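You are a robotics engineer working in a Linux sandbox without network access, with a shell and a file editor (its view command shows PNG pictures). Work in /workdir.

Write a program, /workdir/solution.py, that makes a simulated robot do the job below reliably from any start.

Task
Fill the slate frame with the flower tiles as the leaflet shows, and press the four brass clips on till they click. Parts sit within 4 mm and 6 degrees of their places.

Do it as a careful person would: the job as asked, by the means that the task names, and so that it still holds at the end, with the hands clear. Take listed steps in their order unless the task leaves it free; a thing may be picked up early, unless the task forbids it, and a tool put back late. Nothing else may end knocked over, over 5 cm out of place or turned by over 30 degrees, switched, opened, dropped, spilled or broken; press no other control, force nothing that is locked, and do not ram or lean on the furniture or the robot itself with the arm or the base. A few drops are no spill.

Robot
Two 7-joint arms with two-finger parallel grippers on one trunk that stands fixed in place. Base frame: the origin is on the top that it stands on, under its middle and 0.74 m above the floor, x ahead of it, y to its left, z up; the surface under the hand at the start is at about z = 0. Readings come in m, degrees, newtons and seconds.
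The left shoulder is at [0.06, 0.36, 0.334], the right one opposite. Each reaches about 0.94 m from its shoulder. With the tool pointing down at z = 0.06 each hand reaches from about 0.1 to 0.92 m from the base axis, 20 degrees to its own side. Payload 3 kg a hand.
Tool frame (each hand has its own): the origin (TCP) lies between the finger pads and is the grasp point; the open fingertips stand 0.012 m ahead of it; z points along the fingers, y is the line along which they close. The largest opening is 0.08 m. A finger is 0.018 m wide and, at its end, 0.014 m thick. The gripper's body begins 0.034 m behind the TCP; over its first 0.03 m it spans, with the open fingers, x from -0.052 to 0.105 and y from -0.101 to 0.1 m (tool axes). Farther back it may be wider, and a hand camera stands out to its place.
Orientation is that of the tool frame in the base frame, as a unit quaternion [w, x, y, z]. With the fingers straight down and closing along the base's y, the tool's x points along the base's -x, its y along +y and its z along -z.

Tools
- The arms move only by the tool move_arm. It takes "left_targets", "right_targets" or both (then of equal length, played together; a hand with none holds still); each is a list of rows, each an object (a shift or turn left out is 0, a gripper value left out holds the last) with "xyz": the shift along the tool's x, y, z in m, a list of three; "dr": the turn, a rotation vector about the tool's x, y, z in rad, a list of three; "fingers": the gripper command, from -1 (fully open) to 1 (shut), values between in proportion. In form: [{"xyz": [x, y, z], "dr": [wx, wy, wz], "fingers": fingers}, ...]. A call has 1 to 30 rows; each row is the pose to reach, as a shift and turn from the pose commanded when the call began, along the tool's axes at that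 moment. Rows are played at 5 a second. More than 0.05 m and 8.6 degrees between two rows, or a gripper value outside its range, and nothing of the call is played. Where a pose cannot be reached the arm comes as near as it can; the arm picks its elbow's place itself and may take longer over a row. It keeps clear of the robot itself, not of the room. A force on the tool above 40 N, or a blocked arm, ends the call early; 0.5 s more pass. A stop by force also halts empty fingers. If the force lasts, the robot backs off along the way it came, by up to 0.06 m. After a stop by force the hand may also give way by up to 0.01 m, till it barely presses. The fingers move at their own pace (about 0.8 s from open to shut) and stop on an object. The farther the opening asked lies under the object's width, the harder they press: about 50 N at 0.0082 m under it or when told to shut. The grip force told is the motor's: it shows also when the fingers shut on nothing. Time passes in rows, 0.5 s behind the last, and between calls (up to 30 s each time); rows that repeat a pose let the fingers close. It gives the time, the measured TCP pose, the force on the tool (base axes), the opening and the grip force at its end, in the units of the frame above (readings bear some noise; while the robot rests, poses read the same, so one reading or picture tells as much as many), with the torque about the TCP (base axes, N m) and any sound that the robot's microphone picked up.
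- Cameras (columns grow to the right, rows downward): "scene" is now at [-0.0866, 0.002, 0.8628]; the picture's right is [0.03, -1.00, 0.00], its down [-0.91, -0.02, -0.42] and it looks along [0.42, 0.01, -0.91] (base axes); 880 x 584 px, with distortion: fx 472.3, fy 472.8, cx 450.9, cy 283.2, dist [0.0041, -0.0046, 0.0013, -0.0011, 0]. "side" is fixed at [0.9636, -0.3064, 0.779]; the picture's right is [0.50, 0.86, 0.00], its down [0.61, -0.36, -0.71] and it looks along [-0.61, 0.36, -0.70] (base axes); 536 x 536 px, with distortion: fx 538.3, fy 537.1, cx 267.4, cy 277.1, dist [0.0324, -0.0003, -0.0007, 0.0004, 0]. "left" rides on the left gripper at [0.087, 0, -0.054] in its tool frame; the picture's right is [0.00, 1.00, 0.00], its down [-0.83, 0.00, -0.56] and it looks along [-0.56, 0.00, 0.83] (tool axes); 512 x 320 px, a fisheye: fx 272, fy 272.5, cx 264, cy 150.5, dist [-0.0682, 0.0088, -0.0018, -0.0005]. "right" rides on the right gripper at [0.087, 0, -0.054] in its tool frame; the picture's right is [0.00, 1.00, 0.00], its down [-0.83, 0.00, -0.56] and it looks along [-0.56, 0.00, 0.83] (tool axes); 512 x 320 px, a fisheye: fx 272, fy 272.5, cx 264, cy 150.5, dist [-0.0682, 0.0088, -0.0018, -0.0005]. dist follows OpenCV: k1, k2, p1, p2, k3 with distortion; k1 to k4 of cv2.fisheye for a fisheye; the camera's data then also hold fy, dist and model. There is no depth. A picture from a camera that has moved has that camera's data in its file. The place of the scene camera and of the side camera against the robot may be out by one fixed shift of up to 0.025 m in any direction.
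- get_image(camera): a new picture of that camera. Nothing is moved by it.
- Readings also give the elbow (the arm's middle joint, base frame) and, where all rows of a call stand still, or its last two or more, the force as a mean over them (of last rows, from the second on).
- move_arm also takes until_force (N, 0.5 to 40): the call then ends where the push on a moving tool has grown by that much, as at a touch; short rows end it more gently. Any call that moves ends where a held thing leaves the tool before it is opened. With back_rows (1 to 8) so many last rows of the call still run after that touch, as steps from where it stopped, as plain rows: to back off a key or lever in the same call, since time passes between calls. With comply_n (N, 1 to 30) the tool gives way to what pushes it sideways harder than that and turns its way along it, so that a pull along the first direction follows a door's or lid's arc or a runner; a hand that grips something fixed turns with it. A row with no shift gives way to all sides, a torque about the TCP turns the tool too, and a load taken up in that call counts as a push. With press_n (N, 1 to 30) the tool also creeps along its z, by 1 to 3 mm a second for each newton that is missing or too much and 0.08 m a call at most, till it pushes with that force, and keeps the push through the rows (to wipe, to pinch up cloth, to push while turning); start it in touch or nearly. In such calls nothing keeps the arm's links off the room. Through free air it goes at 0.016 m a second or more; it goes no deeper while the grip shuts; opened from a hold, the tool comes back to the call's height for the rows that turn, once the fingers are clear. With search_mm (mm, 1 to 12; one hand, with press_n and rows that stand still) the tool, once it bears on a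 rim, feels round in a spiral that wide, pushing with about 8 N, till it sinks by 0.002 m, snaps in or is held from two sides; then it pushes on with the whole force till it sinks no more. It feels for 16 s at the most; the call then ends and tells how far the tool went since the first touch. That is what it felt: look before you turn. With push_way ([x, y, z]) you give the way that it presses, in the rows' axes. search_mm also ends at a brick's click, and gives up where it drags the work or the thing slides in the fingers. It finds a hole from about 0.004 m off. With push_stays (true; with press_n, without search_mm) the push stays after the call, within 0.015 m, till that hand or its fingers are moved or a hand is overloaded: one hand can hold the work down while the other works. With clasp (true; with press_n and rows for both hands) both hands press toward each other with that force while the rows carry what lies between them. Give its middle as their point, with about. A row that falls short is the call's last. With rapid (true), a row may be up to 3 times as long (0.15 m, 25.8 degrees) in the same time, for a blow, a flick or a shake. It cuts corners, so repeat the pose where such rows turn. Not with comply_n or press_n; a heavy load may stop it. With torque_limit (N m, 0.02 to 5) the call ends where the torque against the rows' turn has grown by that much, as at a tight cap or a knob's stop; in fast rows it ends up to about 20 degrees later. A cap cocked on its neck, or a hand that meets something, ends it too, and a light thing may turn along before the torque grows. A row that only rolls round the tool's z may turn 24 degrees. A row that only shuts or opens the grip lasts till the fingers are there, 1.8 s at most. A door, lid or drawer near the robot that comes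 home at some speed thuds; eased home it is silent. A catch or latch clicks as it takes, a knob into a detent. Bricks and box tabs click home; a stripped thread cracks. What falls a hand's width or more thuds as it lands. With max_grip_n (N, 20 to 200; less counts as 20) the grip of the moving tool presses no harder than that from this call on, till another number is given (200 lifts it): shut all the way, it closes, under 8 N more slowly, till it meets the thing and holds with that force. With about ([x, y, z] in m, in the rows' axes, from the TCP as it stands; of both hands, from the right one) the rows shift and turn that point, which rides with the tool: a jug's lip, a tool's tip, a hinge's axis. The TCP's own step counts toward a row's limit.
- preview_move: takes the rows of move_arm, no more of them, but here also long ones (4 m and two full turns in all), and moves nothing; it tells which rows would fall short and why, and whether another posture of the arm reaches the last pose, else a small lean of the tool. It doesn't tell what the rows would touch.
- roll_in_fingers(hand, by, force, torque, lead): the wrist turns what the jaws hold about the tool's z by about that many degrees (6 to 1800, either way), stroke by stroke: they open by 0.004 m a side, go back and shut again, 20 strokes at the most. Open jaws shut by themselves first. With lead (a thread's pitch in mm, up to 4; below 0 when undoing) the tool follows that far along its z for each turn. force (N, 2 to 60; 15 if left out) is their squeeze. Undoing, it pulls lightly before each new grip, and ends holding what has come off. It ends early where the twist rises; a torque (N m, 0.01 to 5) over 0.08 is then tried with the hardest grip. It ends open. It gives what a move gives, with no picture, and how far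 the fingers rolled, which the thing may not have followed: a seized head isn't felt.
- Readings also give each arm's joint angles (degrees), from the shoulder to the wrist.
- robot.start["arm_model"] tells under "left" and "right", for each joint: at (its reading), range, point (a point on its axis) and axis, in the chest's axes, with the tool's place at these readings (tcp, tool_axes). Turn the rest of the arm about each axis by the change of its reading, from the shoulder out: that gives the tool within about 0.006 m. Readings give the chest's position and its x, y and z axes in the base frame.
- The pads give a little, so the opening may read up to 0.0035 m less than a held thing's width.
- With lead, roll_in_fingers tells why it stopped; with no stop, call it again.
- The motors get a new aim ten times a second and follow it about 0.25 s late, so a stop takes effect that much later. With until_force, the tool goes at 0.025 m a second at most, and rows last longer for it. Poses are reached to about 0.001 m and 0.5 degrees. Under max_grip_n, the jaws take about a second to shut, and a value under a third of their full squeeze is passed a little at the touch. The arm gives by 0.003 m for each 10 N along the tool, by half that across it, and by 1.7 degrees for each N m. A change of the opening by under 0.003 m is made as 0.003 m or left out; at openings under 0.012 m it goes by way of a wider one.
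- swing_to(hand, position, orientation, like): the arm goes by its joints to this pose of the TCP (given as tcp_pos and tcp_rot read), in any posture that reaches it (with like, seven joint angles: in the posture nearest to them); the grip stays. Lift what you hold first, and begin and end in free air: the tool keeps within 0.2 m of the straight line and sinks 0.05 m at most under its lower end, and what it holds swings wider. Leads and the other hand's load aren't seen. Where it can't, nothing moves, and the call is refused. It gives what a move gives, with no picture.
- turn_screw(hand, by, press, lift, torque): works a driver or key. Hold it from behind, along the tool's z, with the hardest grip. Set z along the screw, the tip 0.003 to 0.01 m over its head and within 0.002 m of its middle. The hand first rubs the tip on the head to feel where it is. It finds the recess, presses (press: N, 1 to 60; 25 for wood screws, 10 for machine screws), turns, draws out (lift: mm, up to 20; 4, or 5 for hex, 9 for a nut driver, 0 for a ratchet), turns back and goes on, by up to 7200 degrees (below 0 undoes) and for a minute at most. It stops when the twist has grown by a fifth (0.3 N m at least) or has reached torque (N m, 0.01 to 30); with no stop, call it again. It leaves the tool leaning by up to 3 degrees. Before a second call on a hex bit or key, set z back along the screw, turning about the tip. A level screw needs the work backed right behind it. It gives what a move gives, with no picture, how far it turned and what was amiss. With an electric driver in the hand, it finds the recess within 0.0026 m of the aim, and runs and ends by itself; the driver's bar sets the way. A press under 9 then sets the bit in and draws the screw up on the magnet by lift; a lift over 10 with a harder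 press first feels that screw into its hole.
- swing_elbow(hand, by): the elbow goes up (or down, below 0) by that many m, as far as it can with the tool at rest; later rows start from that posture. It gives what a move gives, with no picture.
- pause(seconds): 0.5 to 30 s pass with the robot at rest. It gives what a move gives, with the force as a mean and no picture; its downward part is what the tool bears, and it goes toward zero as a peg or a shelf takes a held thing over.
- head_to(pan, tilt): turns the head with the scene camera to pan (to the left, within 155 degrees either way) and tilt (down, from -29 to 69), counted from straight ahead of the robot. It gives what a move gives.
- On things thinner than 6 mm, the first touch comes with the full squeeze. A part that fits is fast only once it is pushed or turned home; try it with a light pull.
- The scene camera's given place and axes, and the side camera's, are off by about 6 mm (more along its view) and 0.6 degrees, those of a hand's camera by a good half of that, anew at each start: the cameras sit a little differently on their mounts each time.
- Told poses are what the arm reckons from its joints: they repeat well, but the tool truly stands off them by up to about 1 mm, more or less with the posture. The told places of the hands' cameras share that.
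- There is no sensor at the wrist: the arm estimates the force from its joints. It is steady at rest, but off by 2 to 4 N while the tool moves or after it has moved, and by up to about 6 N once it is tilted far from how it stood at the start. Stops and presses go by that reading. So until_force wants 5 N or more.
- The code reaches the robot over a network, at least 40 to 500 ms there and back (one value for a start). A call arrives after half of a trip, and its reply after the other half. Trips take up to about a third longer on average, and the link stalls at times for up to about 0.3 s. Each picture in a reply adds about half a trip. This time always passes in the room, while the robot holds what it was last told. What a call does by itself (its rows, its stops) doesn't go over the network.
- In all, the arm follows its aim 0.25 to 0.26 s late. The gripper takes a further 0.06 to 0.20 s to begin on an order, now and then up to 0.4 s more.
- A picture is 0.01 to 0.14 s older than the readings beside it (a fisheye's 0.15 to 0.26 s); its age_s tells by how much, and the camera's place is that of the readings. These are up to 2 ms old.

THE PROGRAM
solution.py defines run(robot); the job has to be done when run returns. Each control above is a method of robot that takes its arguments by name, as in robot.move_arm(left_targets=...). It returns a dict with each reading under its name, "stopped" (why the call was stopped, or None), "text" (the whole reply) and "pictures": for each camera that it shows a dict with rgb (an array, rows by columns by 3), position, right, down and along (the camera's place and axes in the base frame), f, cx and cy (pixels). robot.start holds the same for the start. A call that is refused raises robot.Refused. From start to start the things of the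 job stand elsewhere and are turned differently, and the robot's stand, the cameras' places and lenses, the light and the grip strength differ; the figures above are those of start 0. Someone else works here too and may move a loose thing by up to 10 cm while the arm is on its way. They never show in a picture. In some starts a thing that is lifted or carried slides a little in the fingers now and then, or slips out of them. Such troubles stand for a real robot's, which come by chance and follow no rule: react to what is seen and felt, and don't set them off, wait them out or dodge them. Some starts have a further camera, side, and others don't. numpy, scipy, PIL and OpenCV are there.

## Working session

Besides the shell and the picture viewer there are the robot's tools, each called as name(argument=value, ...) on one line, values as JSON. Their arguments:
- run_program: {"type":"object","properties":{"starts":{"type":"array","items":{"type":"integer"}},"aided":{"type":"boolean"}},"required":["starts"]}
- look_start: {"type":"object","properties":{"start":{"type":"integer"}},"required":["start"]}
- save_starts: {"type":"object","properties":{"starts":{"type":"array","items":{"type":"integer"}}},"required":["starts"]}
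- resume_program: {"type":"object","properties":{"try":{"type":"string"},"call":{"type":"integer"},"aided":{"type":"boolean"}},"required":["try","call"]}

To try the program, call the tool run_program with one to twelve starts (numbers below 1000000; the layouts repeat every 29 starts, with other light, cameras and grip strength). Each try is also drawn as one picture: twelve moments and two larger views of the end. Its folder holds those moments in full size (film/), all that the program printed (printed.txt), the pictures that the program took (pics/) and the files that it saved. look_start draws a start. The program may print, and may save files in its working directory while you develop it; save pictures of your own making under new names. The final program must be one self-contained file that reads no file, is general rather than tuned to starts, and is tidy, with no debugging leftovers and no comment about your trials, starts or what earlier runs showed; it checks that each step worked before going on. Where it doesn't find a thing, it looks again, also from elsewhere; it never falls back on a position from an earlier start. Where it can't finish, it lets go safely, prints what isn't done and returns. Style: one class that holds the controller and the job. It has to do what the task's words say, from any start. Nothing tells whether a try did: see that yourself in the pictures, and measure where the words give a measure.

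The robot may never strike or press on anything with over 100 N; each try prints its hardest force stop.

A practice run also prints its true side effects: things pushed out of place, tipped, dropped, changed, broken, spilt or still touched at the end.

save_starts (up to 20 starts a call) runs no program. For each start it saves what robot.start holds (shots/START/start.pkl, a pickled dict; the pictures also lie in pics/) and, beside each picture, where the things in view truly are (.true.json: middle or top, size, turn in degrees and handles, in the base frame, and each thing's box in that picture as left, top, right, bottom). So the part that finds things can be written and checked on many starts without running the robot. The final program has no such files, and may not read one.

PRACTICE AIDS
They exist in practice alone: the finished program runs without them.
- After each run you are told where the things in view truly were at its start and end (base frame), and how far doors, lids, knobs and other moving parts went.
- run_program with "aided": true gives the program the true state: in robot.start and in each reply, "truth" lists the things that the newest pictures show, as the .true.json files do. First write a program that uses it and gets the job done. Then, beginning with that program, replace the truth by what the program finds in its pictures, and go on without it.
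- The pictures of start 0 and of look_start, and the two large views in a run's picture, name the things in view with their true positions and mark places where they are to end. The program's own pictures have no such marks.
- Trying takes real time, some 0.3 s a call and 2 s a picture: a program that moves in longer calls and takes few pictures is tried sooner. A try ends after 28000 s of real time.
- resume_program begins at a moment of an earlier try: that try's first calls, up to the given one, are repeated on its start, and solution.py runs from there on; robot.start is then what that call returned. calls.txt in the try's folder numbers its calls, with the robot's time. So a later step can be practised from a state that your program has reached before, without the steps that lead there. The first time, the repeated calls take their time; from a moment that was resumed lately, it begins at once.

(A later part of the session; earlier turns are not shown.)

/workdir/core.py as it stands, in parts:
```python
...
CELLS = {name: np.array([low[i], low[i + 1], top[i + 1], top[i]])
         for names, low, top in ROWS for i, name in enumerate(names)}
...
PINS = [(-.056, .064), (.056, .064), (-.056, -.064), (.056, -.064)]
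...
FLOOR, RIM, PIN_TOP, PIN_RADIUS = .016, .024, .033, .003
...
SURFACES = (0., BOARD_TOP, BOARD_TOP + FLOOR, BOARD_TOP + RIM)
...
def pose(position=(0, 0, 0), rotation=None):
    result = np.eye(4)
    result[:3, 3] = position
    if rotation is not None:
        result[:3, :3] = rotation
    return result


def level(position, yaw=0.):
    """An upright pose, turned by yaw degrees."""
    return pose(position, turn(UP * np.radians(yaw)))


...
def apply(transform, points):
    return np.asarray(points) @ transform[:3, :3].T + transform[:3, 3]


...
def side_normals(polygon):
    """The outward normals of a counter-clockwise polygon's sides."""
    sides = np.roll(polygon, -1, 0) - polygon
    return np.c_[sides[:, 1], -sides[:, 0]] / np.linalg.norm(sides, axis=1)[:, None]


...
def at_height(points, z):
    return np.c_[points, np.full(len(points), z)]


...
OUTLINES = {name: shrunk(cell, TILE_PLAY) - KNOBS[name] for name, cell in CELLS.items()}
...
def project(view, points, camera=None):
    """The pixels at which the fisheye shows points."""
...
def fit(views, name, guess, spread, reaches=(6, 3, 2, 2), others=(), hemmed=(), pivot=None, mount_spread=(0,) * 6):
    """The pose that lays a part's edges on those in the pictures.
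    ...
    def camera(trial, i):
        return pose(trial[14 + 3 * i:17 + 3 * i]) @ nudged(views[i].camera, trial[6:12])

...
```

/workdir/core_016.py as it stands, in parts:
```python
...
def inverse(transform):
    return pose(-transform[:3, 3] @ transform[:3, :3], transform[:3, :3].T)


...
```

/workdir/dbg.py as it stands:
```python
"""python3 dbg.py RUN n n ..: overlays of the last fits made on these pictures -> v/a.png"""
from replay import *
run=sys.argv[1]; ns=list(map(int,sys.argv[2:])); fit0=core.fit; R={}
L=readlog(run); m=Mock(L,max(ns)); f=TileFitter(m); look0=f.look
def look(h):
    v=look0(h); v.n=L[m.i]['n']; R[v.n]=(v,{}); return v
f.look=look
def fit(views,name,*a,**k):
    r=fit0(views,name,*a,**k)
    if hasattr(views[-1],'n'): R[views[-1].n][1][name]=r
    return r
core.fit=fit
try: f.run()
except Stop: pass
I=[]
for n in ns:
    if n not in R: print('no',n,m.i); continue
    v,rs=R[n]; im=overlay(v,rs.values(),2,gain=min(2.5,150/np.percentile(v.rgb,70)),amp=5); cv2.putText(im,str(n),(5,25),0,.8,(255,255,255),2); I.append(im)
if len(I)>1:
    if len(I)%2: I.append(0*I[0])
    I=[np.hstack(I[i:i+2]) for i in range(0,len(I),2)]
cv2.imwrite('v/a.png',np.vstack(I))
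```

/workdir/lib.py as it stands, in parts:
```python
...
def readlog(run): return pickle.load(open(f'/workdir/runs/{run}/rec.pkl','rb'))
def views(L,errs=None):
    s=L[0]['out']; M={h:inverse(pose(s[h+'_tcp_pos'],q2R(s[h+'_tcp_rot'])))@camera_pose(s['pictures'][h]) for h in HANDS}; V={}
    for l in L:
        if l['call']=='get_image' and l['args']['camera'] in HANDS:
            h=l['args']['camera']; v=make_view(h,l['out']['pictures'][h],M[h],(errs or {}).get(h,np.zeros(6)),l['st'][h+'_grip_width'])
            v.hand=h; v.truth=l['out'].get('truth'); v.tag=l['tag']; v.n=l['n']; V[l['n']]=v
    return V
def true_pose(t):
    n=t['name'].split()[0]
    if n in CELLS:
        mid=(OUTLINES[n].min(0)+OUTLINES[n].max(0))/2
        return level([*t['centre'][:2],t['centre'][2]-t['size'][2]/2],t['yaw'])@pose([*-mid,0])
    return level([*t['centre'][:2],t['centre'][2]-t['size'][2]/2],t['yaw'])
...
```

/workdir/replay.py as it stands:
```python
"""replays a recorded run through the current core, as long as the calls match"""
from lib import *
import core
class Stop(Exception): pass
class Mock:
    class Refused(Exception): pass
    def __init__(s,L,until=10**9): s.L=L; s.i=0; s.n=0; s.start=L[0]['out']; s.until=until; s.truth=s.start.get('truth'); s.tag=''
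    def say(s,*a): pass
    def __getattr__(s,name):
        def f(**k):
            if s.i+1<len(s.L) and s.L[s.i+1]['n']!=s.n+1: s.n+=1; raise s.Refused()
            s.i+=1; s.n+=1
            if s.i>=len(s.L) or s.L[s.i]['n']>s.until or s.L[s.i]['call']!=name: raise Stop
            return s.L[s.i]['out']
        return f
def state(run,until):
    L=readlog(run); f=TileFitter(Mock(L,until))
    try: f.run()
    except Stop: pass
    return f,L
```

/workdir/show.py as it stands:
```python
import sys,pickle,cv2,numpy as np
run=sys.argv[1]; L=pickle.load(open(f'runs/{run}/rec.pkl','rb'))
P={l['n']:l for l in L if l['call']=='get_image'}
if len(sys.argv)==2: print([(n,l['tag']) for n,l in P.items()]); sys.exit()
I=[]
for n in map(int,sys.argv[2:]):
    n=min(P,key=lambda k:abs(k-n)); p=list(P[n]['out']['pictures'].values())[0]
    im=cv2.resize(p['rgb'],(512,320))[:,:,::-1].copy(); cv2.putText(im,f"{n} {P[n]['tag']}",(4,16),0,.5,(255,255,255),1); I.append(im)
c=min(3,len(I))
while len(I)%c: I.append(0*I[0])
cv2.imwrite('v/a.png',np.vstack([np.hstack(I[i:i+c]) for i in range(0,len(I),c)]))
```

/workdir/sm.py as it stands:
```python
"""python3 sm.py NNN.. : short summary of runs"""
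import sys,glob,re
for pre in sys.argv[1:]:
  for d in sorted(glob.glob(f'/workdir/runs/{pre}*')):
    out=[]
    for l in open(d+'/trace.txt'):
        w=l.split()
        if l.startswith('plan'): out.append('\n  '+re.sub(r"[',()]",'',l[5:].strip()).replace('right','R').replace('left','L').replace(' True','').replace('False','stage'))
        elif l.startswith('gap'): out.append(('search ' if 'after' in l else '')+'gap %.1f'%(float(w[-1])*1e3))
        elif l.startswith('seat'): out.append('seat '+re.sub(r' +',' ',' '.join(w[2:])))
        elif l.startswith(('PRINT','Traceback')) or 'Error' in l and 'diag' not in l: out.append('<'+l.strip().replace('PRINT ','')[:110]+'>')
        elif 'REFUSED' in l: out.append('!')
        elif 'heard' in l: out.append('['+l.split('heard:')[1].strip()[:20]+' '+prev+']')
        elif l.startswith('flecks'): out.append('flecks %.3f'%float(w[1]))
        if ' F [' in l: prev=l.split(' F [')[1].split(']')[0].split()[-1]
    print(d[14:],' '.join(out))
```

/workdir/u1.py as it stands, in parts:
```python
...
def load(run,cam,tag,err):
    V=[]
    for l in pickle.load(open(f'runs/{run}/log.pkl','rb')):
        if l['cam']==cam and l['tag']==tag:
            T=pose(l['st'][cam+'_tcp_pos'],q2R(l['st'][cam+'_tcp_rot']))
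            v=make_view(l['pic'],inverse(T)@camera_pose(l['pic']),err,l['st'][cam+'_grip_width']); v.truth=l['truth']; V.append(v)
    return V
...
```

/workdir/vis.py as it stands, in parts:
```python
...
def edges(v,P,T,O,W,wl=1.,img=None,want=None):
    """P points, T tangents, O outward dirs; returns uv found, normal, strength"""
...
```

run_program(starts=[24,1,0], aided=true)

```text
start 24: the program ran to its end; ended at 416 s after 219 calls; force stops 2, the hardest at 40 N; side effects: none; picture: runs/021_start24/film.png
truly, at the start (base frame, m): slate frame middle [0.206, -0.07, 0.026], turned -87.0 degrees; green flower tile middle [0.182, -0.394, 0.022], turned -80.0 degrees; yellow flower tile middle [0.427, 0.126, 0.026], turned 94.0 degrees; blue flower tile middle [0.363, -0.274, 0.028], turned 0.0 degrees; pink flower tile middle [0.263, 0.306, 0.026], turned -145.0 degrees; red flower tile middle [0.261, -0.278, 0.026], turned -110.0 degrees; teal flower tile middle [0.424, 0.308, 0.028], turned 145.0 degrees; orange flower tile middle [0.165, 0.145, 0.014], turned -66.0 degrees; purple flower tile middle [0.423, -0.403, 0.028], turned 85.0 degrees; brass clip middle [0.509, 0.041, 0.02], turned 59.0 degrees; brass clip middle [0.418, -0.031, 0.02], turned 15.0 degrees; brass clip middle [0.505, -0.213, 0.02], turned -47.0 degrees; brass clip middle [0.459, -0.266, 0.02], turned 18.0 degrees; tile panel leaflet middle [0.652, -0.07, 0.133], turned -90.0 degrees; panel ware board middle [0.375, -0.07, 0.006], turned -90.0 degrees; rubber stamp middle [0.848, -0.26, 0.179], turned -90.0 degrees
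truly, at the end (base frame, m): slate frame middle [0.264, -0.068, 0.027], turned -87.0 degrees; green flower tile middle [0.182, -0.393, 0.022], turned -78.0 degrees; yellow flower tile middle [0.436, 0.127, 0.026], turned 94.0 degrees; blue flower tile middle [0.373, -0.273, 0.028], turned 0.0 degrees; pink flower tile middle [0.272, 0.307, 0.026], turned -145.0 degrees; red flower tile middle [0.27, -0.277, 0.026], turned -110.0 degrees; teal flower tile middle [0.433, 0.309, 0.028], turned 145.0 degrees; orange flower tile middle [0.165, 0.145, 0.014], turned -66.0 degrees; purple flower tile middle [0.432, -0.402, 0.028], turned 85.0 degrees; brass clip middle [0.518, 0.042, 0.02], turned 59.0 degrees; brass clip middle [0.427, -0.03, 0.02], turned 15.0 degrees; brass clip middle [0.514, -0.212, 0.02], turned -47.0 degrees; brass clip middle [0.468, -0.265, 0.02], turned 18.0 degrees
Not done: teal, red, purple, orange, yellow, green, pink, blue, clip 1, clip 2, clip 3, clip 4

start 1: the program ran to its end; ended at 678 s after 329 calls; force stops 1, the hardest at 40 N; side effects: none; picture: runs/021_start1/film.png
truly, at the start (base frame, m): slate frame middle [0.271, -0.121, 0.027], turned -178.0 degrees; green flower tile middle [0.289, -0.477, 0.028], turned 74.0 degrees; yellow flower tile middle [0.369, 0.075, 0.026], turned -125.0 degrees; blue flower tile middle [0.464, -0.266, 0.028], turned -13.0 degrees; pink flower tile middle [0.183, 0.254, 0.02], turned 9.0 degrees; red flower tile middle [0.196, -0.353, 0.023], turned 123.0 degrees; teal flower tile middle [0.385, 0.239, 0.028], turned 136.0 degrees; orange flower tile middle [0.223, 0.115, 0.026], turned 47.0 degrees; purple flower tile middle [0.399, -0.424, 0.028], turned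 -1.0 degrees; brass clip middle [0.463, 0.056, 0.02], turned -57.0 degrees; brass clip middle [0.454, -0.064, 0.02], turned 149.0 degrees; brass clip middle [0.454, -0.174, 0.02], turned -18.0 degrees; brass clip middle [0.517, -0.001, 0.02], turned -126.0 degrees; tile panel leaflet middle [0.659, -0.153, 0.133], turned -91.0 degrees; rubber stamp middle [0.848, -0.31, 0.179], turned -90.0 degrees; ink pad middle [0.888, -0.22, 0.147], turned 0.0 degrees
truly, at the end (base frame, m): slate frame middle [0.297, -0.121, 0.027], turned -178.0 degrees; green flower tile middle [0.29, -0.477, 0.028], turned 74.0 degrees; yellow flower tile middle [0.322, -0.096, 0.042], turned -179.0 degrees; blue flower tile middle [0.465, -0.266, 0.028], turned -13.0 degrees; pink flower tile middle [0.182, 0.255, 0.02], turned 9.0 degrees; red flower tile middle [0.378, -0.14, 0.042], turned -178.0 degrees; teal flower tile middle [0.326, -0.144, 0.043], turned -178.0 degrees; orange flower tile middle [0.27, -0.145, 0.041], turned -178.0 degrees; purple flower tile middle [0.216, -0.149, 0.042], turned -177.0 degrees; brass clip middle [0.464, 0.056, 0.02], turned -57.0 degrees; brass clip middle [0.455, -0.064, 0.02], turned 149.0 degrees; brass clip middle [0.455, -0.174, 0.02], turned -18.0 degrees; brass clip middle [0.518, -0.001, 0.02], turned -126.0 degrees; panel ware board middle [0.376, -0.12, 0.006], turned -90.0 degrees
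yellow: it slipped out of the fingers
yellow: it isn't where it was
    result = _quantile(arr,
                       quantiles=q,
    ...<2 lines>...
                       out=out,
                       weights=wgt)
    slices_having_nans = np.isnan(arr[-1, ...])
                                  ~~~^^^^^^^^^
IndexError: index -1 is out of bounds for axis 0 with size 0

start 0: the program ran to its end; ended at 400 s after 269 calls; force stops 0; side effects: none; picture: runs/021_start0/film.png
truly, at the start (base frame, m): slate frame middle [0.32, -0.07, 0.028], turned -90.0 degrees; green flower tile middle [0.246, -0.388, 0.028], turned 119.0 degrees; yellow flower tile middle [0.369, 0.125, 0.026], turned -125.0 degrees; blue flower tile middle [0.324, -0.281, 0.028], turned 29.0 degrees; pink flower tile middle [0.245, 0.289, 0.026], turned 37.0 degrees; red flower tile middle [0.169, -0.217, 0.019], turned -114.0 degrees; teal flower tile middle [0.385, 0.343, 0.028], turned -144.0 degrees; orange flower tile middle [0.177, -0.075, 0.021], turned 137.0 degrees; purple flower tile middle [0.499, -0.325, 0.028], turned 143.0 degrees; brass clip middle [0.441, -0.108, 0.02], turned -125.0 degrees; brass clip middle [0.51, -0.005, 0.02], turned -92.0 degrees; brass clip middle [0.501, -0.223, 0.02], turned 124.0 degrees; brass clip middle [0.503, -0.105, 0.02], turned -64.0 degrees; tile panel leaflet middle [0.652, -0.07, 0.133], turned -90.0 degrees; rubber stamp middle [0.848, -0.26, 0.179], turned -90.0 degrees; delivery note middle [0.883, -0.48, 0.14], its own corners [[0.809, -0.585, 0.14], [0.957, -0.585, 0.14], [0.957, -0.375, 0.14], [0.809, -0.375, 0.14]], 100% lying open
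truly, at the end (base frame, m): slate frame middle [0.32, -0.07, 0.028], turned -90.0 degrees; green flower tile middle [0.246, -0.388, 0.028], turned 119.0 degrees; yellow flower tile middle [0.296, -0.043, 0.042], turned -90.0 degrees; blue flower tile middle [0.324, -0.281, 0.028], turned 29.0 degrees; pink flower tile middle [0.245, 0.289, 0.026], turned 37.0 degrees; red flower tile middle [0.343, 0.011, 0.042], turned -90.0 degrees; teal flower tile middle [0.345, -0.041, 0.044], turned -90.0 degrees; orange flower tile middle [0.344, -0.098, 0.042], turned -90.0 degrees; purple flower tile middle [0.347, -0.151, 0.044], turned -89.0 degrees; brass clip middle [0.441, -0.108, 0.02], turned -125.0 degrees; brass clip middle [0.51, -0.005, 0.02], turned -92.0 degrees; brass clip middle [0.501, -0.223, 0.02], turned 124.0 degrees; brass clip middle [0.503, -0.105, 0.02], turned -64.0 degrees; panel ware board middle [0.375, -0.07, 0.006], turned -90.0 degrees
orange: it doesn't lie in its cell
green: no clear way was found
    result = _quantile(arr,
                       quantiles=q,
    ...<2 lines>...
                       out=out,
                       weights=wgt)
    slices_having_nans = np.isnan(arr[-1, ...])
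                                  ~~~^^^^^^^^^
IndexError: index -1 is out of bounds for axis 0 with size 0
```

```bash
cd /workdir && python3 sm.py 021; grep -v "^#   " runs/021_start24/trace.txt | awk '/calibrate.*right/{p=1} p' | grep -v "swing" | cut -c1-260 | head -40; grep -A14 Traceback runs/021_start0/trace.txt | grep -A1 "core.py" | cut -c1-160
```

```text
021_start0 flecks -0.016 
  teal R 285 0 gap 0.8 seat 0.97 [-0.7 0.4 0. -0. 0. 1. ] 
  red L 0 -12 stage 
  red L 30 0 gap -0.8 seat 1.0 [-1. -0.2 0. -0. 0. -0.1] 
  purple R 225 0 gap -0.7 seat 0.85 [ 0.3 0.3 0. 0. 0. -0.4] 
  orange L 45 0 stage 
  orange L 0 0 gap 4.0 search gap -0.0 seat 0.33 [-2.9 0.2 0. 0. -0. -0.4] <orange: it doesn't lie in its cell> 
  orange R 180 0 stage 
  orange L 195 0 gap -0.3 seat 0.9 [-0. 0.4 0. -0. -0. 0.6] 
  yellow R 255 0 gap 0.0 seat 1.0 [-0.3 0.6 0. -0. 0. -0.3] 
  green L 270 24 stage ! ! ! ! ! ! ! ! ! ! ! ! ! ! ! <green: no clear way was found> 
  green L 75 -24 stage <Traceback (most recent call last):> <IndexError: index -1 is out of bounds for axis 0 with size 0>
021_start1 flecks -0.097 
  teal L 105 0 gap -1.0 seat 0.99 [-0.1 -1.5 -0. -0. -0. 0.4] 
  red L 240 65 stage 
  red L 30 0 gap 5.3 search gap -1.3 seat 1.0 [-0.3 -1.3 -0. 0. 0. 0. ] 
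  purple R 165 -12 stage 
  purple L 135 0 gap -2.6 seat 0.97 [ 0.7 -1.6 0. 0. 0. 0.3] 
  orange R 210 0 stage 
  orange L 0 0 gap 3.5 search gap -3.9 seat 1.0 [-2.4 -1.1 0. 0. 0. 0.4] 
  yellow L 255 0 stage <yellow: it slipped out of the fingers> 
  yellow L 0 0 stage 
  yellow R 255 0 <yellow: it isn't where it was> 
  yellow L 75 0 gap -0.0 seat 0.97 [-0.5 -0.5 0. -0. 0. -0.4] 
  green R 75 -24 stage <Traceback (most recent call last):> <IndexError: index -1 is out of bounds for axis 0 with size 0>
021_start24 <Not done: teal, red, purple, orange, yellow, green, pink, blue, clip 1, clip 2, clip 3, clip 4>
# calibrate 0.5s right sup 0.99 mount [-1.46 -0.85  4.66 -0.11 -0.06 -0.13] ERR [ 1.9 -0.2  2.6] dyaw 179.6 tilt 7/8
38 70.7 move_ l [0.2601, 0.6811, 0.2999] F [0.0, -1.3, 0.9] w 0.0498 0.1  
# follow_frame 0.0s sup 0.90 doubt [0.15 0.14 0.12] at [207.94 -69.15] 92.49 ERR [1.9 0.9 2.6] dyaw 179.5 tilt 7/8
41 78.4 move_ l [0.246, -0.0668, 0.0605] F [-1.7, 0.3, 3.1] w 0.0498 0.1 {'until_force': 9} 
42 80.8 move_ l [0.2463, -0.0669, 0.0404] F [-0.5, 0.5, 2.5] w 0.0498 0.3 {'until_force': 9} stopped in row 9 (left hand): the force on the tool changed by as much as was asked; the commanded pose now lies on the row's line, as far along as the tool got
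43 81.7 move_ l [0.2459, -0.067, 0.042] F [-0.8, -1.8, 2.8] w 0.0498 0.0  
44 83.5 move_ l [0.2579, -0.0658, 0.0414] F [0.6, -0.3, 1.8] w 0.0498 0.1 {'until_force': 20} stopped in row 6 (left hand): the force on the tool changed by as much as was asked; the commanded pose now lies on the row's line, as far along as the tool got
45 84.4 move_ l [0.2552, -0.0661, 0.0412] F [-1.7, -2.4, 1.0] w 0.0498 0.1  
46 86.6 move_ l [0.2556, -0.066, 0.0965] F [-1.4, 0.1, 1.2] w 0.0498 0.1  
47 88.4 move_ l [0.2555, -0.0661, 0.0964] F [-1.4, 0.1, 1.3] w 0.0 29.0  
53 99.5 move_ r [0.2602, -0.6795, 0.2995] F [-0.3, -0.4, 0.6] w 0.0 32.8  
# survey 2.4s foot 0.558
# calibrate 0.4s left sup 1.00 mount [ 1.22  1.25  2.19 -0.29  0.03 -0.02] ERR [0.5 0.7 1.5] dyaw -179.5 tilt 2/2
# calibrate 0.5s right sup 0.99 mount [-1.4  -1.    5.02 -0.1  -0.03 -0.21] ERR [ 0.7 -0.4  1.5] dyaw -179.4 tilt 2/2
81 151.9 move_ l [0.2601, 0.6801, 0.2998] F [0.6, 0.5, 0.9] w 0.0504 0.2  
# follow_frame 0.0s sup 1.00 doubt [0.16 0.13 0.1 ] at [216.27 -69.94] 93.46 ERR [0.3 0.1 1.5] dyaw -179.5 tilt 2/2
84 159.2 move_ l [0.2576, -0.0679, 0.0564] F [-0.7, -0.7, 2.3] w 0.0504 0.0 {'until_force': 9} 
85 161.4 move_ l [0.2576, -0.0682, 0.0403] F [-1.4, -1.8, 0.8] w 0.0504 0.1 {'until_force': 9} stopped in row 8 (left hand): the force on the tool changed by as much as was asked; the commanded pose now lies on the row's line, as far along as the tool got
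86 162.2 move_ l [0.2575, -0.0674, 0.0418] F [-0.2, 0.3, 0.5] w 0.0504 0.0  
87 163.9 move_ l [0.2663, -0.0669, 0.0425] F [-1.1, -0.2, 0.5] w 0.0504 0.0 {'until_force': 20} stopped in row 5 (left hand): the force on the tool changed by as much as was asked; the commanded pose now lies on the row's line, as far along as the tool got
88 164.8 move_ l [0.2644, -0.0669, 0.0424] F [0.1, -2.2, 0.6] w 0.0504 0.0  
89 166.8 move_ l [0.2639, -0.0669, 0.0953] F [-1.4, 1.3, 0.9] w 0.0504 0.0  
90 168.7 move_ l [0.264, -0.067, 0.0952] F [-1.4, 1.4, 1.0] w 0.0 33.0  
96 179.8 move_ r [0.2598, -0.6804, 0.2997] F [-0.8, -0.6, -1.1] w 0.0 32.4  
# survey 2.6s foot 0.558
# calibrate 0.4s left sup 1.00 mount [ 1.05  1.24  2.63 -0.27  0.05 -0.01] ERR [-0.1  1.4  1.5] dyaw -179.9 tilt 2/2
# calibrate 0.4s right sup 1.00 mount [-1.79 -1.07  5.22 -0.12  0.03 -0.15] ERR [0.2 0.2 1.5] dyaw -179.7 tilt 2/2
124 232.6 move_ l [0.2602, 0.6805, 0.3006] F [-0.4, -0.8, 1.8] w 0.0501 0.0  
# follow_frame 0.0s sup 1.00 doubt [0.16 0.13 0.1 ] at [222.39 -69.85] 94.19 ERR [-0.6  1.2  1.5] dyaw -179.8 tilt 2/2
127 239.9 move_ l [0.2636, -0.0666, 0.0565] F [-2.7, -0.8, 0.9] w 0.0501 0.1 {'until_force': 9} 
128 242.0 move_ l [0.2638, -0.0663, 0.0405] F [0.0, -0.9, 1.7] w 0.0501 0.3 {'until_force': 9} stops so far: 1, the hardest at 40 N | stopped in row 7 (left hand): the force on the tool passed its limit at 40 N (the readings are from after the stop); the comma
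129 242.8 move_ l [0.2639, -0.0662, 0.0421] F [-1.5, 0.0, 0.9] w 0.0501 0.0  stops so far: 1, the hardest at 40 N
130 246.0 move_ l [0.2989, -0.0644, 0.0422] F [-1.5, 1.0, 3.0] w 0.0501 0.0 {'until_force': 20} stops so far: 1, the hardest at 40 N | stopped in row 12 (left hand): the force on the tool changed by as much as was asked; the commanded pose now lies on the row'
131 246.8 move_ l [0.2964, -0.064, 0.042] F [-0.5, -0.2, 2.1] w 0.0501 0.0  stops so far: 1, the hardest at 40 N
132 248.9 move_ l [0.2962, -0.0634, 0.096] F [-1.5, 0.5, 0.1] w 0.0501 0.0  stops so far: 1, the hardest at 40 N
133 250.5 move_ l [0.2962, -0.0634, 0.0958] F [-1.5, 0.5, 0.2] w 0.0 32.6  stops so far: 1, the hardest at 40 N
139 263.1 move_ r [0.2596, -0.6796, 0.3001] F [0.1, -1.0, -1.0] w 0.0 32.3  stops so far: 1, the hardest at 40 N
# survey 2.5s foot 0.558
# calibrate 0.4s left sup 1.00 mount [ 1.2   0.97  2.92 -0.3   0.05 -0.01] ERR [0.  1.4 1.5] dyaw -179.6 tilt 1/1
# calibrate 0.5s right sup 1.00 mount [-1.49 -1.42  5.71 -0.13 -0.04 -0.07] ERR [0.3 0.2 1.5] dyaw -179.6 tilt 1/1
  File "/workdir/core.py", line 1331, in run
    if not self.insist(name, lambda: self.fit_part(name), lambda: name in self.fitted):
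--
  File "/workdir/core.py", line 1269, in insist
    step()
--
  File "/workdir/core.py", line 1331, in <lambda>
    if not self.insist(name, lambda: self.fit_part(name), lambda: name in self.fitted):
--
  File "/workdir/core.py", line 1229, in fit_part
    flat = self.take(name, hand, grasp(name, *way[1:]))
```

```bash
cd /workdir
cat > x4.py <<'E'
from lib import *
import json,glob
for s in range(29):
    T={}
    for f in glob.glob(f'shots/{s}/pics/*.true.json'):
        j=json.load(open(f)); j=j if isinstance(j,list) else j.get('things',j)
        for t in j: T[t['name']]=t
    fr=T['slate frame']; b=T.get('panel ware board'); lf=T.get('tile panel leaflet')
    P=true_pose(fr); pins=apply(P,at_height(PINS,RIM))
    if b is None: print(s,'noboard',fr['centre'],fr['yaw']); continue
    B=level(b['centre'],b['yaw']); d=lambda p: .165+apply(inverse(B),p)[...,1]
    print(s,'frame',fr['centre'],fr['yaw'],'tilt',fr['tilt'],'board',b['centre'][0],b['yaw'],'centre in %.0f'%(1e3*d(P[:3,3])),'pins in',np.sort(d(pins)*1e3).round(0)[:2],'leaf-board %.3f'%(lf['centre'][0]-b['centre'][0]) if lf else '')
E
python3 x4.py; grep -v "^#   " runs/021_start1/trace.txt | awk '/calibrate.*right/{p=1} p' | grep -v "swing" | cut -c1-200 | head -9
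```

```text
0 noboard [0.32, -0.07, 0.028] -90.0
1 noboard [0.271, -0.121, 0.027] -178.0
2 frame [0.32, -0.07, 0.028] -90.0 tilt 0 board 0.375 -90.0 centre in 110 pins in [46. 46.] leaf-board 0.277
3 frame [0.32, -0.02, 0.028] -90.0 tilt 0 board 0.375 -90.0 centre in 110 pins in [46. 46.] leaf-board 0.277
4 noboard [0.307, -0.082, 0.028] -90.0
5 frame [0.302, -0.068, 0.028] -92.0 tilt 0 board 0.357 -92.0 centre in 110 pins in [46. 46.] leaf-board 0.301
6 frame [0.296, -0.16, 0.027] -180.0 tilt 1 board 0.375 -90.0 centre in 86 pins in [30. 30.] leaf-board 0.282
7 noboard [0.311, 0.117, 0.028] -91.0
8 frame [0.263, -0.201, 0.027] 167.0 tilt 1 board 0.375 -90.0 centre in 53 pins in [-16.  13.] leaf-board 0.283
9 frame [0.314, -0.077, 0.028] -90.0 tilt 0 board 0.369 -90.0 centre in 110 pins in [46. 46.] leaf-board 0.282
10 noboard [0.229, -0.145, 0.027] 174.0
11 noboard [0.32, -0.07, 0.028] -90.0
12 frame [0.32, -0.12, 0.028] -90.0 tilt 0 board 0.375 -90.0 centre in 110 pins in [46. 46.] leaf-board 0.281
13 frame [0.222, 0.02, 0.027] -178.0 tilt 1 board 0.348 -88.0 centre in 39 pins in [-17. -17.] leaf-board 0.297
14 frame [0.242, -0.167, 0.027] 167.0 tilt 1 board 0.365 -90.0 centre in 42 pins in [-27.   2.] leaf-board 0.292
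15 frame [0.32, -0.12, 0.028] -90.0 tilt 0 board 0.375 -90.0 centre in 110 pins in [46. 46.] leaf-board 0.277
16 noboard [0.32, -0.07, 0.028] -90.0
17 noboard [0.32, -0.07, 0.028] -90.0
18 frame [0.32, -0.12, 0.028] -90.0 tilt 0 board 0.375 -90.0 centre in 110 pins in [46. 46.] leaf-board 0.277
19 frame [0.32, -0.12, 0.028] -90.0 tilt 0 board 0.375 -90.0 centre in 110 pins in [46. 46.] leaf-board 0.280
20 noboard [0.32, -0.07, 0.028] -90.0
21 frame [0.21, -0.138, 0.027] 3.0 tilt 1 board 0.356 -91.0 centre in 19 pins in [-42. -33.] leaf-board 0.296
22 frame [0.24, -0.15, 0.028] 119.0 tilt 0 board 0.375 -90.0 centre in 30 pins in [-53.   1.] leaf-board 0.283
23 frame [0.32, 0.03, 0.028] -90.0 tilt 0 board 0.375 -90.0 centre in 110 pins in [46. 46.] leaf-board 0.284
24 frame [0.206, -0.07, 0.026] -87.0 tilt 8 board 0.375 -90.0 centre in -4 pins in [-71. -65.] leaf-board 0.277
25 frame [0.268, -0.016, 0.027] -176.0 tilt 1 board 0.368 -90.0 centre in 65 pins in [ 5. 14.] leaf-board 0.290
26 frame [0.32, -0.07, 0.028] -90.0 tilt 0 board 0.375 -90.0 centre in 110 pins in [46. 46.] leaf-board 0.277
27 frame [0.32, -0.17, 0.028] -90.0 tilt 0 board 0.375 -90.0 centre in 110 pins in [46. 46.] leaf-board 0.284
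28 frame [0.32, -0.07, 0.028] -90.0 tilt 0 board 0.375 -90.0 centre in 110 pins in [46. 46.] leaf-board 0.277
# calibrate 0.5s right sup 1.00 mount [ 1.75  1.01  0.45 -0.07  0.28 -0.05] ERR [-0.   0.   1.5] dyaw 179.9 tilt 1/1
38 80.5 move_ l [0.2599, 0.6799, 0.3] F [-0.3, -1.8, 0.4] w 0.0497 0.2  
# follow_frame 0.0s sup 0.99 doubt [0.14 0.27 0.15] at [ 271.58 -120.06] 1.94 ERR [0.6 0.9 1.5] dyaw 179.9 tilt 1/1
41 89.2 move_ l [0.3689, -0.117, 0.0563] F [0.9, -1.7, -1.4] w 0.0497 0.0 {'until_force': 9} 
42 91.7 move_ l [0.3689, -0.1174, 0.04] F [-1.5, -2.3, -0.5] w 0.0497 0.0 {'until_force': 9} stopped in row 8 (left hand): the force on the tool changed by as much as was asked; the commanded pose now
43 92.8 move_ l [0.3688, -0.1164, 0.0411] F [-1.5, -2.7, -0.9] w 0.0497 0.1  
44 95.5 move_ l [0.3985, -0.1178, 0.0421] F [-13.7, -2.0, 2.5] w 0.0497 0.0 {'until_force': 20} 
45 96.6 move_ l [0.3985, -0.1177, 0.0421] F [-9.2, -4.0, 2.0] w 0.0496 0.0  
46 98.9 move_ l [0.4011, -0.1162, 0.0963] F [0.0, -1.7, -0.4] w 0.0497 0.0  
```

```bash
cd /workdir && cat > x5.py <<'E'
from replay import *
import glob
rows=[]
for run in ['020_start2','021_start0','021_start1']:
    L=readlog(run); V=views(L)
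    # mounts from trace
    import re
    me={}
    for l in open(f'runs/{run}/trace.txt'):
        m=re.match(r'# calibrate \S+ (\w+) sup \S+ mount \[(.*?)\]',l)
        if m: me[m[1]]=np.array(m[2].split(),float)/U
    V=views(L,me)
    for n,v in V.items():
        for t in v.truth or []:
            k=t['name'].split()[0]
            if k not in CELLS or t['tilt']>0: continue
            g=true_pose(t); z=min(SURFACES,key=lambda z:abs(z-g[2,3]))
            if abs(z-g[2,3])>.001 or z>.02 or np.linalg.norm(v.camera[:3,3]-g[:3,3])>.2: continue
            g[2,3]=z
            oth=[(u['name'].split()[0],true_pose(u)) for u in v.truth if u is not t and u['name'].split()[0] in CELLS]
            r=fit([v],k,g,(.003,.003,0,0,0,.03),(5,3,2),oth)
            if r.support<.8 or not r.edges: continue
            e=r.edges[0]; side=np.argmax(e.local[:,:2]@side_normals(OUTLINES[k]).T-(side_normals(OUTLINES[k])*OUTLINES[k]).sum(1),1)
            if min((side==i).sum() for i in range(4))<5: continue
            N=at_height(side_normals(OUTLINES[k])[side],0.)
            p0=project(v,apply(r.pose,e.local)); p1=project(v,apply(r.pose,e.local+1e-3*N))
            res=((e.pixels-p0)*e.across).sum(1)/((p1-p0)*e.across).sum(1)
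            rows.append((k,[np.median(res[side==i]) for i in range(4)],r.step[12],(r.pose[:2,3]-g[:2,3])@g[:2,:2]*1e3,t['size']))
for k in CELLS:
    R=[r for r in rows if r[0]==k]
    if R: print(k,len(R),'side res mm (low,right,top,left)',np.mean([r[1] for r in R],0),'sd',np.std([r[1] for r in R],0),'off',np.mean([r[3] for r in R],0),'bbox',np.ptp(OUTLINES[k],axis=0)*1e3,R[0][4])
E
python3 x5.py; grep -n -A32 "plan orange ('left', 0, 0)" runs/021_start0/trace.txt | grep "#\|gap\|seat" | cut -c1-200
```

```text
red 8 side res mm (low,right,top,left) [-0.47 -0.41 -0.55 -0.51] sd [0.18 0.42 0.19 0.54] off [-0.37  0.17] bbox [61.99 63.96] [0.062, 0.064, 0.029]
teal 5 side res mm (low,right,top,left) [-0.55 -0.57 -0.38 -0.44] sd [0.23 0.15 0.49 0.13] off [ 0.43 -0.02] bbox [69.84 62.95] [0.07, 0.063, 0.032]
orange 6 side res mm (low,right,top,left) [-0.15  0.09 -0.1  -0.07] sd [0.11 0.39 0.15 0.7 ] off [-0.32 -0.58] bbox [67.85 62.96] [0.068, 0.063, 0.029]
purple 6 side res mm (low,right,top,left) [-0.41  0.34 -0.17 -0.13] sd [0.31 0.48 0.24 0.1 ] off [ 0.29 -0.38] bbox [60.97 57.01] [0.061, 0.057, 0.032]
green 4 side res mm (low,right,top,left) [-0.01  0.33 -0.8   0.15] sd [0.36 0.39 0.65 0.34] off [0.24 0.52] bbox [61.94 62.92] [0.062, 0.063, 0.032]
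yellow 10 side res mm (low,right,top,left) [ 0.12  0.05  0.02 -0.05] sd [0.39 0.92 0.21 0.34] off [-0.7   0.23] bbox [73.8  62.95] [0.074, 0.063, 0.029]
blue 3 side res mm (low,right,top,left) [ 0.66 -0.36 -0.02 -0.16] sd [0.25 0.36 0.3  0.25] off [ 0.55 -0.3 ] bbox [67.81 61.96] [0.068, 0.062, 0.032]
pink 3 side res mm (low,right,top,left) [-0.31 -0.1  -0.14  0.47] sd [0.76 0.07 0.14 0.76] off [ 0.36 -0.21] bbox [61.99 62.03] [0.062, 0.062, 0.029]
180-# find_again 0.2s orange lastsup 1.00 ERR [-0.8  0.5  0.5] dyaw 0.1 tilt 0/0
182-# find_again 0.1s orange lastsup 0.99 ERR [0.8 0.7 0.5] dyaw 0.1 tilt 0/0
185-# measure_load 0.0s orange sup 0.89 doubt [0.31 0.36 0.   0.   0.   0.43] held [-0.43  1.09 23.6 ] head 0.9 tilt 0.2 ERR [1.3 0.4 0.5] dyaw -0.2 tilt 0/0
189-# measure_load 0.0s orange sup 1.00 doubt [0.45 0.23 0.44 0.   1.41 0.39] held [-1.02  0.7  24.03] head 0.7 tilt 0.8 ERR [ 0.7 -1.5 -0.1] dyaw 0.2 tilt 1/0
190-# follow_frame 0.0s sup 1.00 doubt [0.2 0.1 0.1] at [320.38 -69.7 ] -90.15 ERR [0.4 0.3 0.6] dyaw -0.2 tilt 0/0
192-# measure_load 0.0s orange sup 1.00 doubt [0.45 0.2  0.41 0.   1.4  0.38] held [-1.32  0.77 24.1 ] head 0.6 tilt 1.0 ERR [ 0.9 -1.8 -0. ] dyaw -0.2 tilt 0/1
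193-# follow_frame 0.0s sup 0.95 doubt [0.23 0.11 0.11] at [320.2  -69.43] -90.17 ERR [0.2 0.6 0.6] dyaw -0.2 tilt 0/0
196-gap orange 0.00402372863880697
198-gap after search orange -1.5493524205087428e-05
201-# follow_frame 0.0s sup 0.92 doubt [0.18 0.1  0.09] at [320.01 -69.52] -90.16 ERR [0.  0.5 0.6] dyaw -0.2 tilt 0/0
202-seat orange 0.33 [-2.9  0.2  0.   0.  -0.  -0.4]
205-# plan 0.5s orange
209-# find_again 0.2s orange lastsup 0.53 ERR [-0.5 -0.3  0.5] dyaw 0.2 tilt 0/0
```

```bash
cd /workdir && grep -n -A42 "plan yellow ('left', 255" runs/021_start1/trace.txt | grep -v "#   [^y]" | cut -c1-200
```

```text
261:plan yellow ('left', 255, 0) False
262-237 489.5 move_ l [0.2706, -0.1446, 0.115] F [0.3, -0.7, -1.0] w 0.0435 0.0  
263-238 492.3 swing l [0.3698, 0.0712, 0.1018] F [-1.5, -1.8, -1.0] w 0.0435 0.2  
264-# find_again 0.2s yellow lastsup 0.22 ERR [1.  1.4 0.5] dyaw 0.3 tilt 0/0
265-240 495.4 move_ l [0.3686, 0.0777, 0.0682] F [0.2, -3.2, -1.6] w 0.0435 0.1 {'until_force': 12} 
266-# find_again 0.1s yellow lastsup 0.80 ERR [-0.7  3.1  0.5] dyaw 0.5 tilt 0/0
267-242 498.4 move_ l [0.3662, 0.0839, 0.036] F [1.4, -1.5, -1.2] w 0.0435 0.1 {'until_force': 12} 
268-243 500.1 move_ l [0.366, 0.0838, 0.0361] F [1.5, -1.5, -1.1] w 0.0278 44.1  
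269-# measure_load 0.0s yellow sup 0.62 doubt [0.3  0.36 0.   0.   0.   0.53] held [ 3.99  1.06 23.88] head -105.4 tilt 7.5 ERR [-1.4  1.6  0.4] dyaw -0.4 tilt 0/0
270-245 503.4 move_ l [0.3653, 0.0827, 0.0977] F [0.7, -1.8, -1.5] w 0.0 33.4  stopped in row 8 (left hand): the held thing left the tool; the commanded pose is now the measured one
271-# free_spot 0.1s 
272-247 506.0 swing l [0.2841, 0.04, 0.1017] F [0.6, -2.0, -0.2] w 0.0 33.8  
273-PRINT yellow: it slipped out of the fingers
274-248 507.5 move_ l [0.2843, 0.0399, 0.1018] F [0.8, -2.1, -0.3] w 0.0 33.5  
275-249 511.9 swing l [0.3698, 0.3901, 0.3] F [1.3, -0.8, 0.8] w 0.0 34.3  
276-251 514.6 swing l [0.3703, 0.1295, 0.2999] F [0.1, -2.3, 0.5] w 0.0 34.0  
277-253 518.7 swing l [0.2601, 0.6795, 0.3004] F [1.5, -0.9, -0.4] w 0.0 34.4  
278-254 520.6 move_ r [0.2599, -0.68, 0.3001] F [-1.6, 1.6, -0.2] w 0.0 32.4  
279-255 523.3 swing r [0.3705, -0.39, 0.2998] F [-2.3, -1.0, -0.5] w 0.0 32.1  
280-257 525.9 swing r [0.3701, -0.13, 0.3] F [-2.5, -1.4, -1.6] w 0.0 31.8  
281-# survey 2.8s foot 0.563
282-#   yellow [368.  81.  15.] ERR [1.4 1.4 3.6] dyaw -1.6 tilt 10/0
290-259 533.2 swing r [0.26, -0.68, 0.3002] F [-1.1, 0.4, 0.4] w 0.0 32.4  
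291-# plan 0.5s yellow
292-plan yellow ('left', 0, 0) False
293-261 535.6 move_ l [0.2601, 0.6795, 0.3004] F [1.5, -0.9, -0.5] w 0.0438 0.1  
294-262 539.6 swing l [0.3758, 0.0678, 0.1031] F [0.8, -0.9, -1.7] w 0.0438 0.1  
295-# find_again 0.2s yellow lastsup 1.00 ERR [1.3 0.7 0.5] dyaw -0.6 tilt 0/0
296-264 542.9 move_ l [0.3708, 0.0761, 0.0679] F [1.1, -2.6, -1.3] w 0.0438 0.1 {'until_force': 12} 
297-# find_again 0.1s yellow lastsup 1.00 ERR [0.7 0.3 0.5] dyaw -0.8 tilt 0/0
298-266 545.9 move_ l [0.3671, 0.0795, 0.0367] F [0.8, -3.4, -0.5] w 0.0438 0.1 {'until_force': 12} 
299-267 547.2 move_ l [0.3671, 0.08, 0.0364] F [0.8, 0.0, 0.4] w 0.0265 43.9  stops so far: 1, the hardest at 40 N | stopped in row 1 (left hand): the force on the tool passed its limit at 40 N (the r
300-# measure_load 0.0s yellow sup 0.76 doubt [0.2  0.48 0.   0.   0.   0.43] held [-3.59  5.98 24.04] head 0.5 tilt 9.6 ERR [ 1.3 -2.5  0.1] dyaw -0.4 tilt 0/0
301-269 550.3 move_ l [0.3683, 0.0791, 0.0986] F [1.0, -2.8, 0.6] w 0.0283 0.0  stops so far: 1, the hardest at 40 N
302-# free_spot 0.2s 
303-271 553.0 swing l [0.2826, 0.0395, 0.1019] F [-0.2, -1.5, -1.1] w 0.0283 0.0  stops so far: 1, the hardest at 40 N
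```

```bash
cd /workdir && grep -n "^1[4-6][0-9] " runs/021_start0/trace.txt | cut -c1-60 | head -20; python3 show.py 021_start0 | tr -d "()'" | cut -c500-1300
```

```text
161:140 219.8 swing l [0.1581, -0.0825, 0.0931] F [0.2, 2.2,
163:142 222.2 move_ l [0.1661, -0.0775, 0.058] F [-0.4, 1.1,
165:144 224.3 move_ l [0.1729, -0.0748, 0.0275] F [0.9, 0.9,
166:145 225.9 move_ l [0.1729, -0.0747, 0.0278] F [0.9, 1.6,
168:147 228.6 move_ l [0.1708, -0.0749, 0.1022] F [-0.5, 1.6
170:149 229.9 swing l [0.1707, -0.0745, 0.1271] F [-0.2, 1.4
171:150 234.3 swing l [0.4784, 0.0903, 0.0996] F [-0.9, -1.6
172:151 236.4 move_ l [0.4782, 0.0896, 0.0608] F [0.6, -0.1,
173:152 238.8 move_ l [0.478, 0.0894, 0.0351] F [-0.2, -0.6,
174:153 240.1 move_ l [0.4781, 0.0894, 0.0351] F [0.1, -0.4,
175:154 242.1 move_ l [0.4777, 0.0898, 0.0995] F [-0.3, 0.9,
178:156 243.7 move_ l [0.4777, 0.0897, 0.0997] F [-0.2, 0.9,
179:157 245.5 swing l [0.4778, 0.0893, 0.1006] F [-0.3, 0.2,
181:159 247.7 move_ l [0.4756, 0.0894, 0.0676] F [0.1, 0.6, 
183:161 249.8 move_ l [0.4772, 0.0895, 0.0355] F [-0.2, 0.6,
184:162 251.4 move_ l [0.4772, 0.0896, 0.0356] F [-0.1, 0.5,
186:164 253.7 move_ l [0.4766, 0.0902, 0.0963] F [-0.1, 0.3,
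187:165 256.0 swing l [0.3439, -0.0979, 0.1204] F [0.1, 0.7,
188:166 256.8 swing l [0.3434, -0.0978, 0.0954] F [0.4, -0.6
191:168 258.9 move_ l [0.3456, -0.0972, 0.0646] F [-0.5, 0.0
 follow_frame, 116, follow_frame, 121, plan, 123, find_again, 126, find_again, 129, measure_load, 131, follow_frame, 136, follow_frame, 141, plan, 143, find_again, 146, find_again, 158, plan, 160, find_again, 163, find_again, 167, measure_load, 169, follow_frame, 175, follow_frame, 180, plan, 182, find_again, 185, find_again, 198, plan, 200, find_again, 203, find_again, 207, measure_load, 209, follow_frame, 214, follow_frame, 219, plan, 221, find_again, 224, find_again, 228, measure_load, 230, follow_frame, 235, follow_frame, 269, plan]
```

```bash
cd /workdir && python3 dbg.py 021_start0 163 167 169 175 >/dev/null
```

```text
(no output)
```

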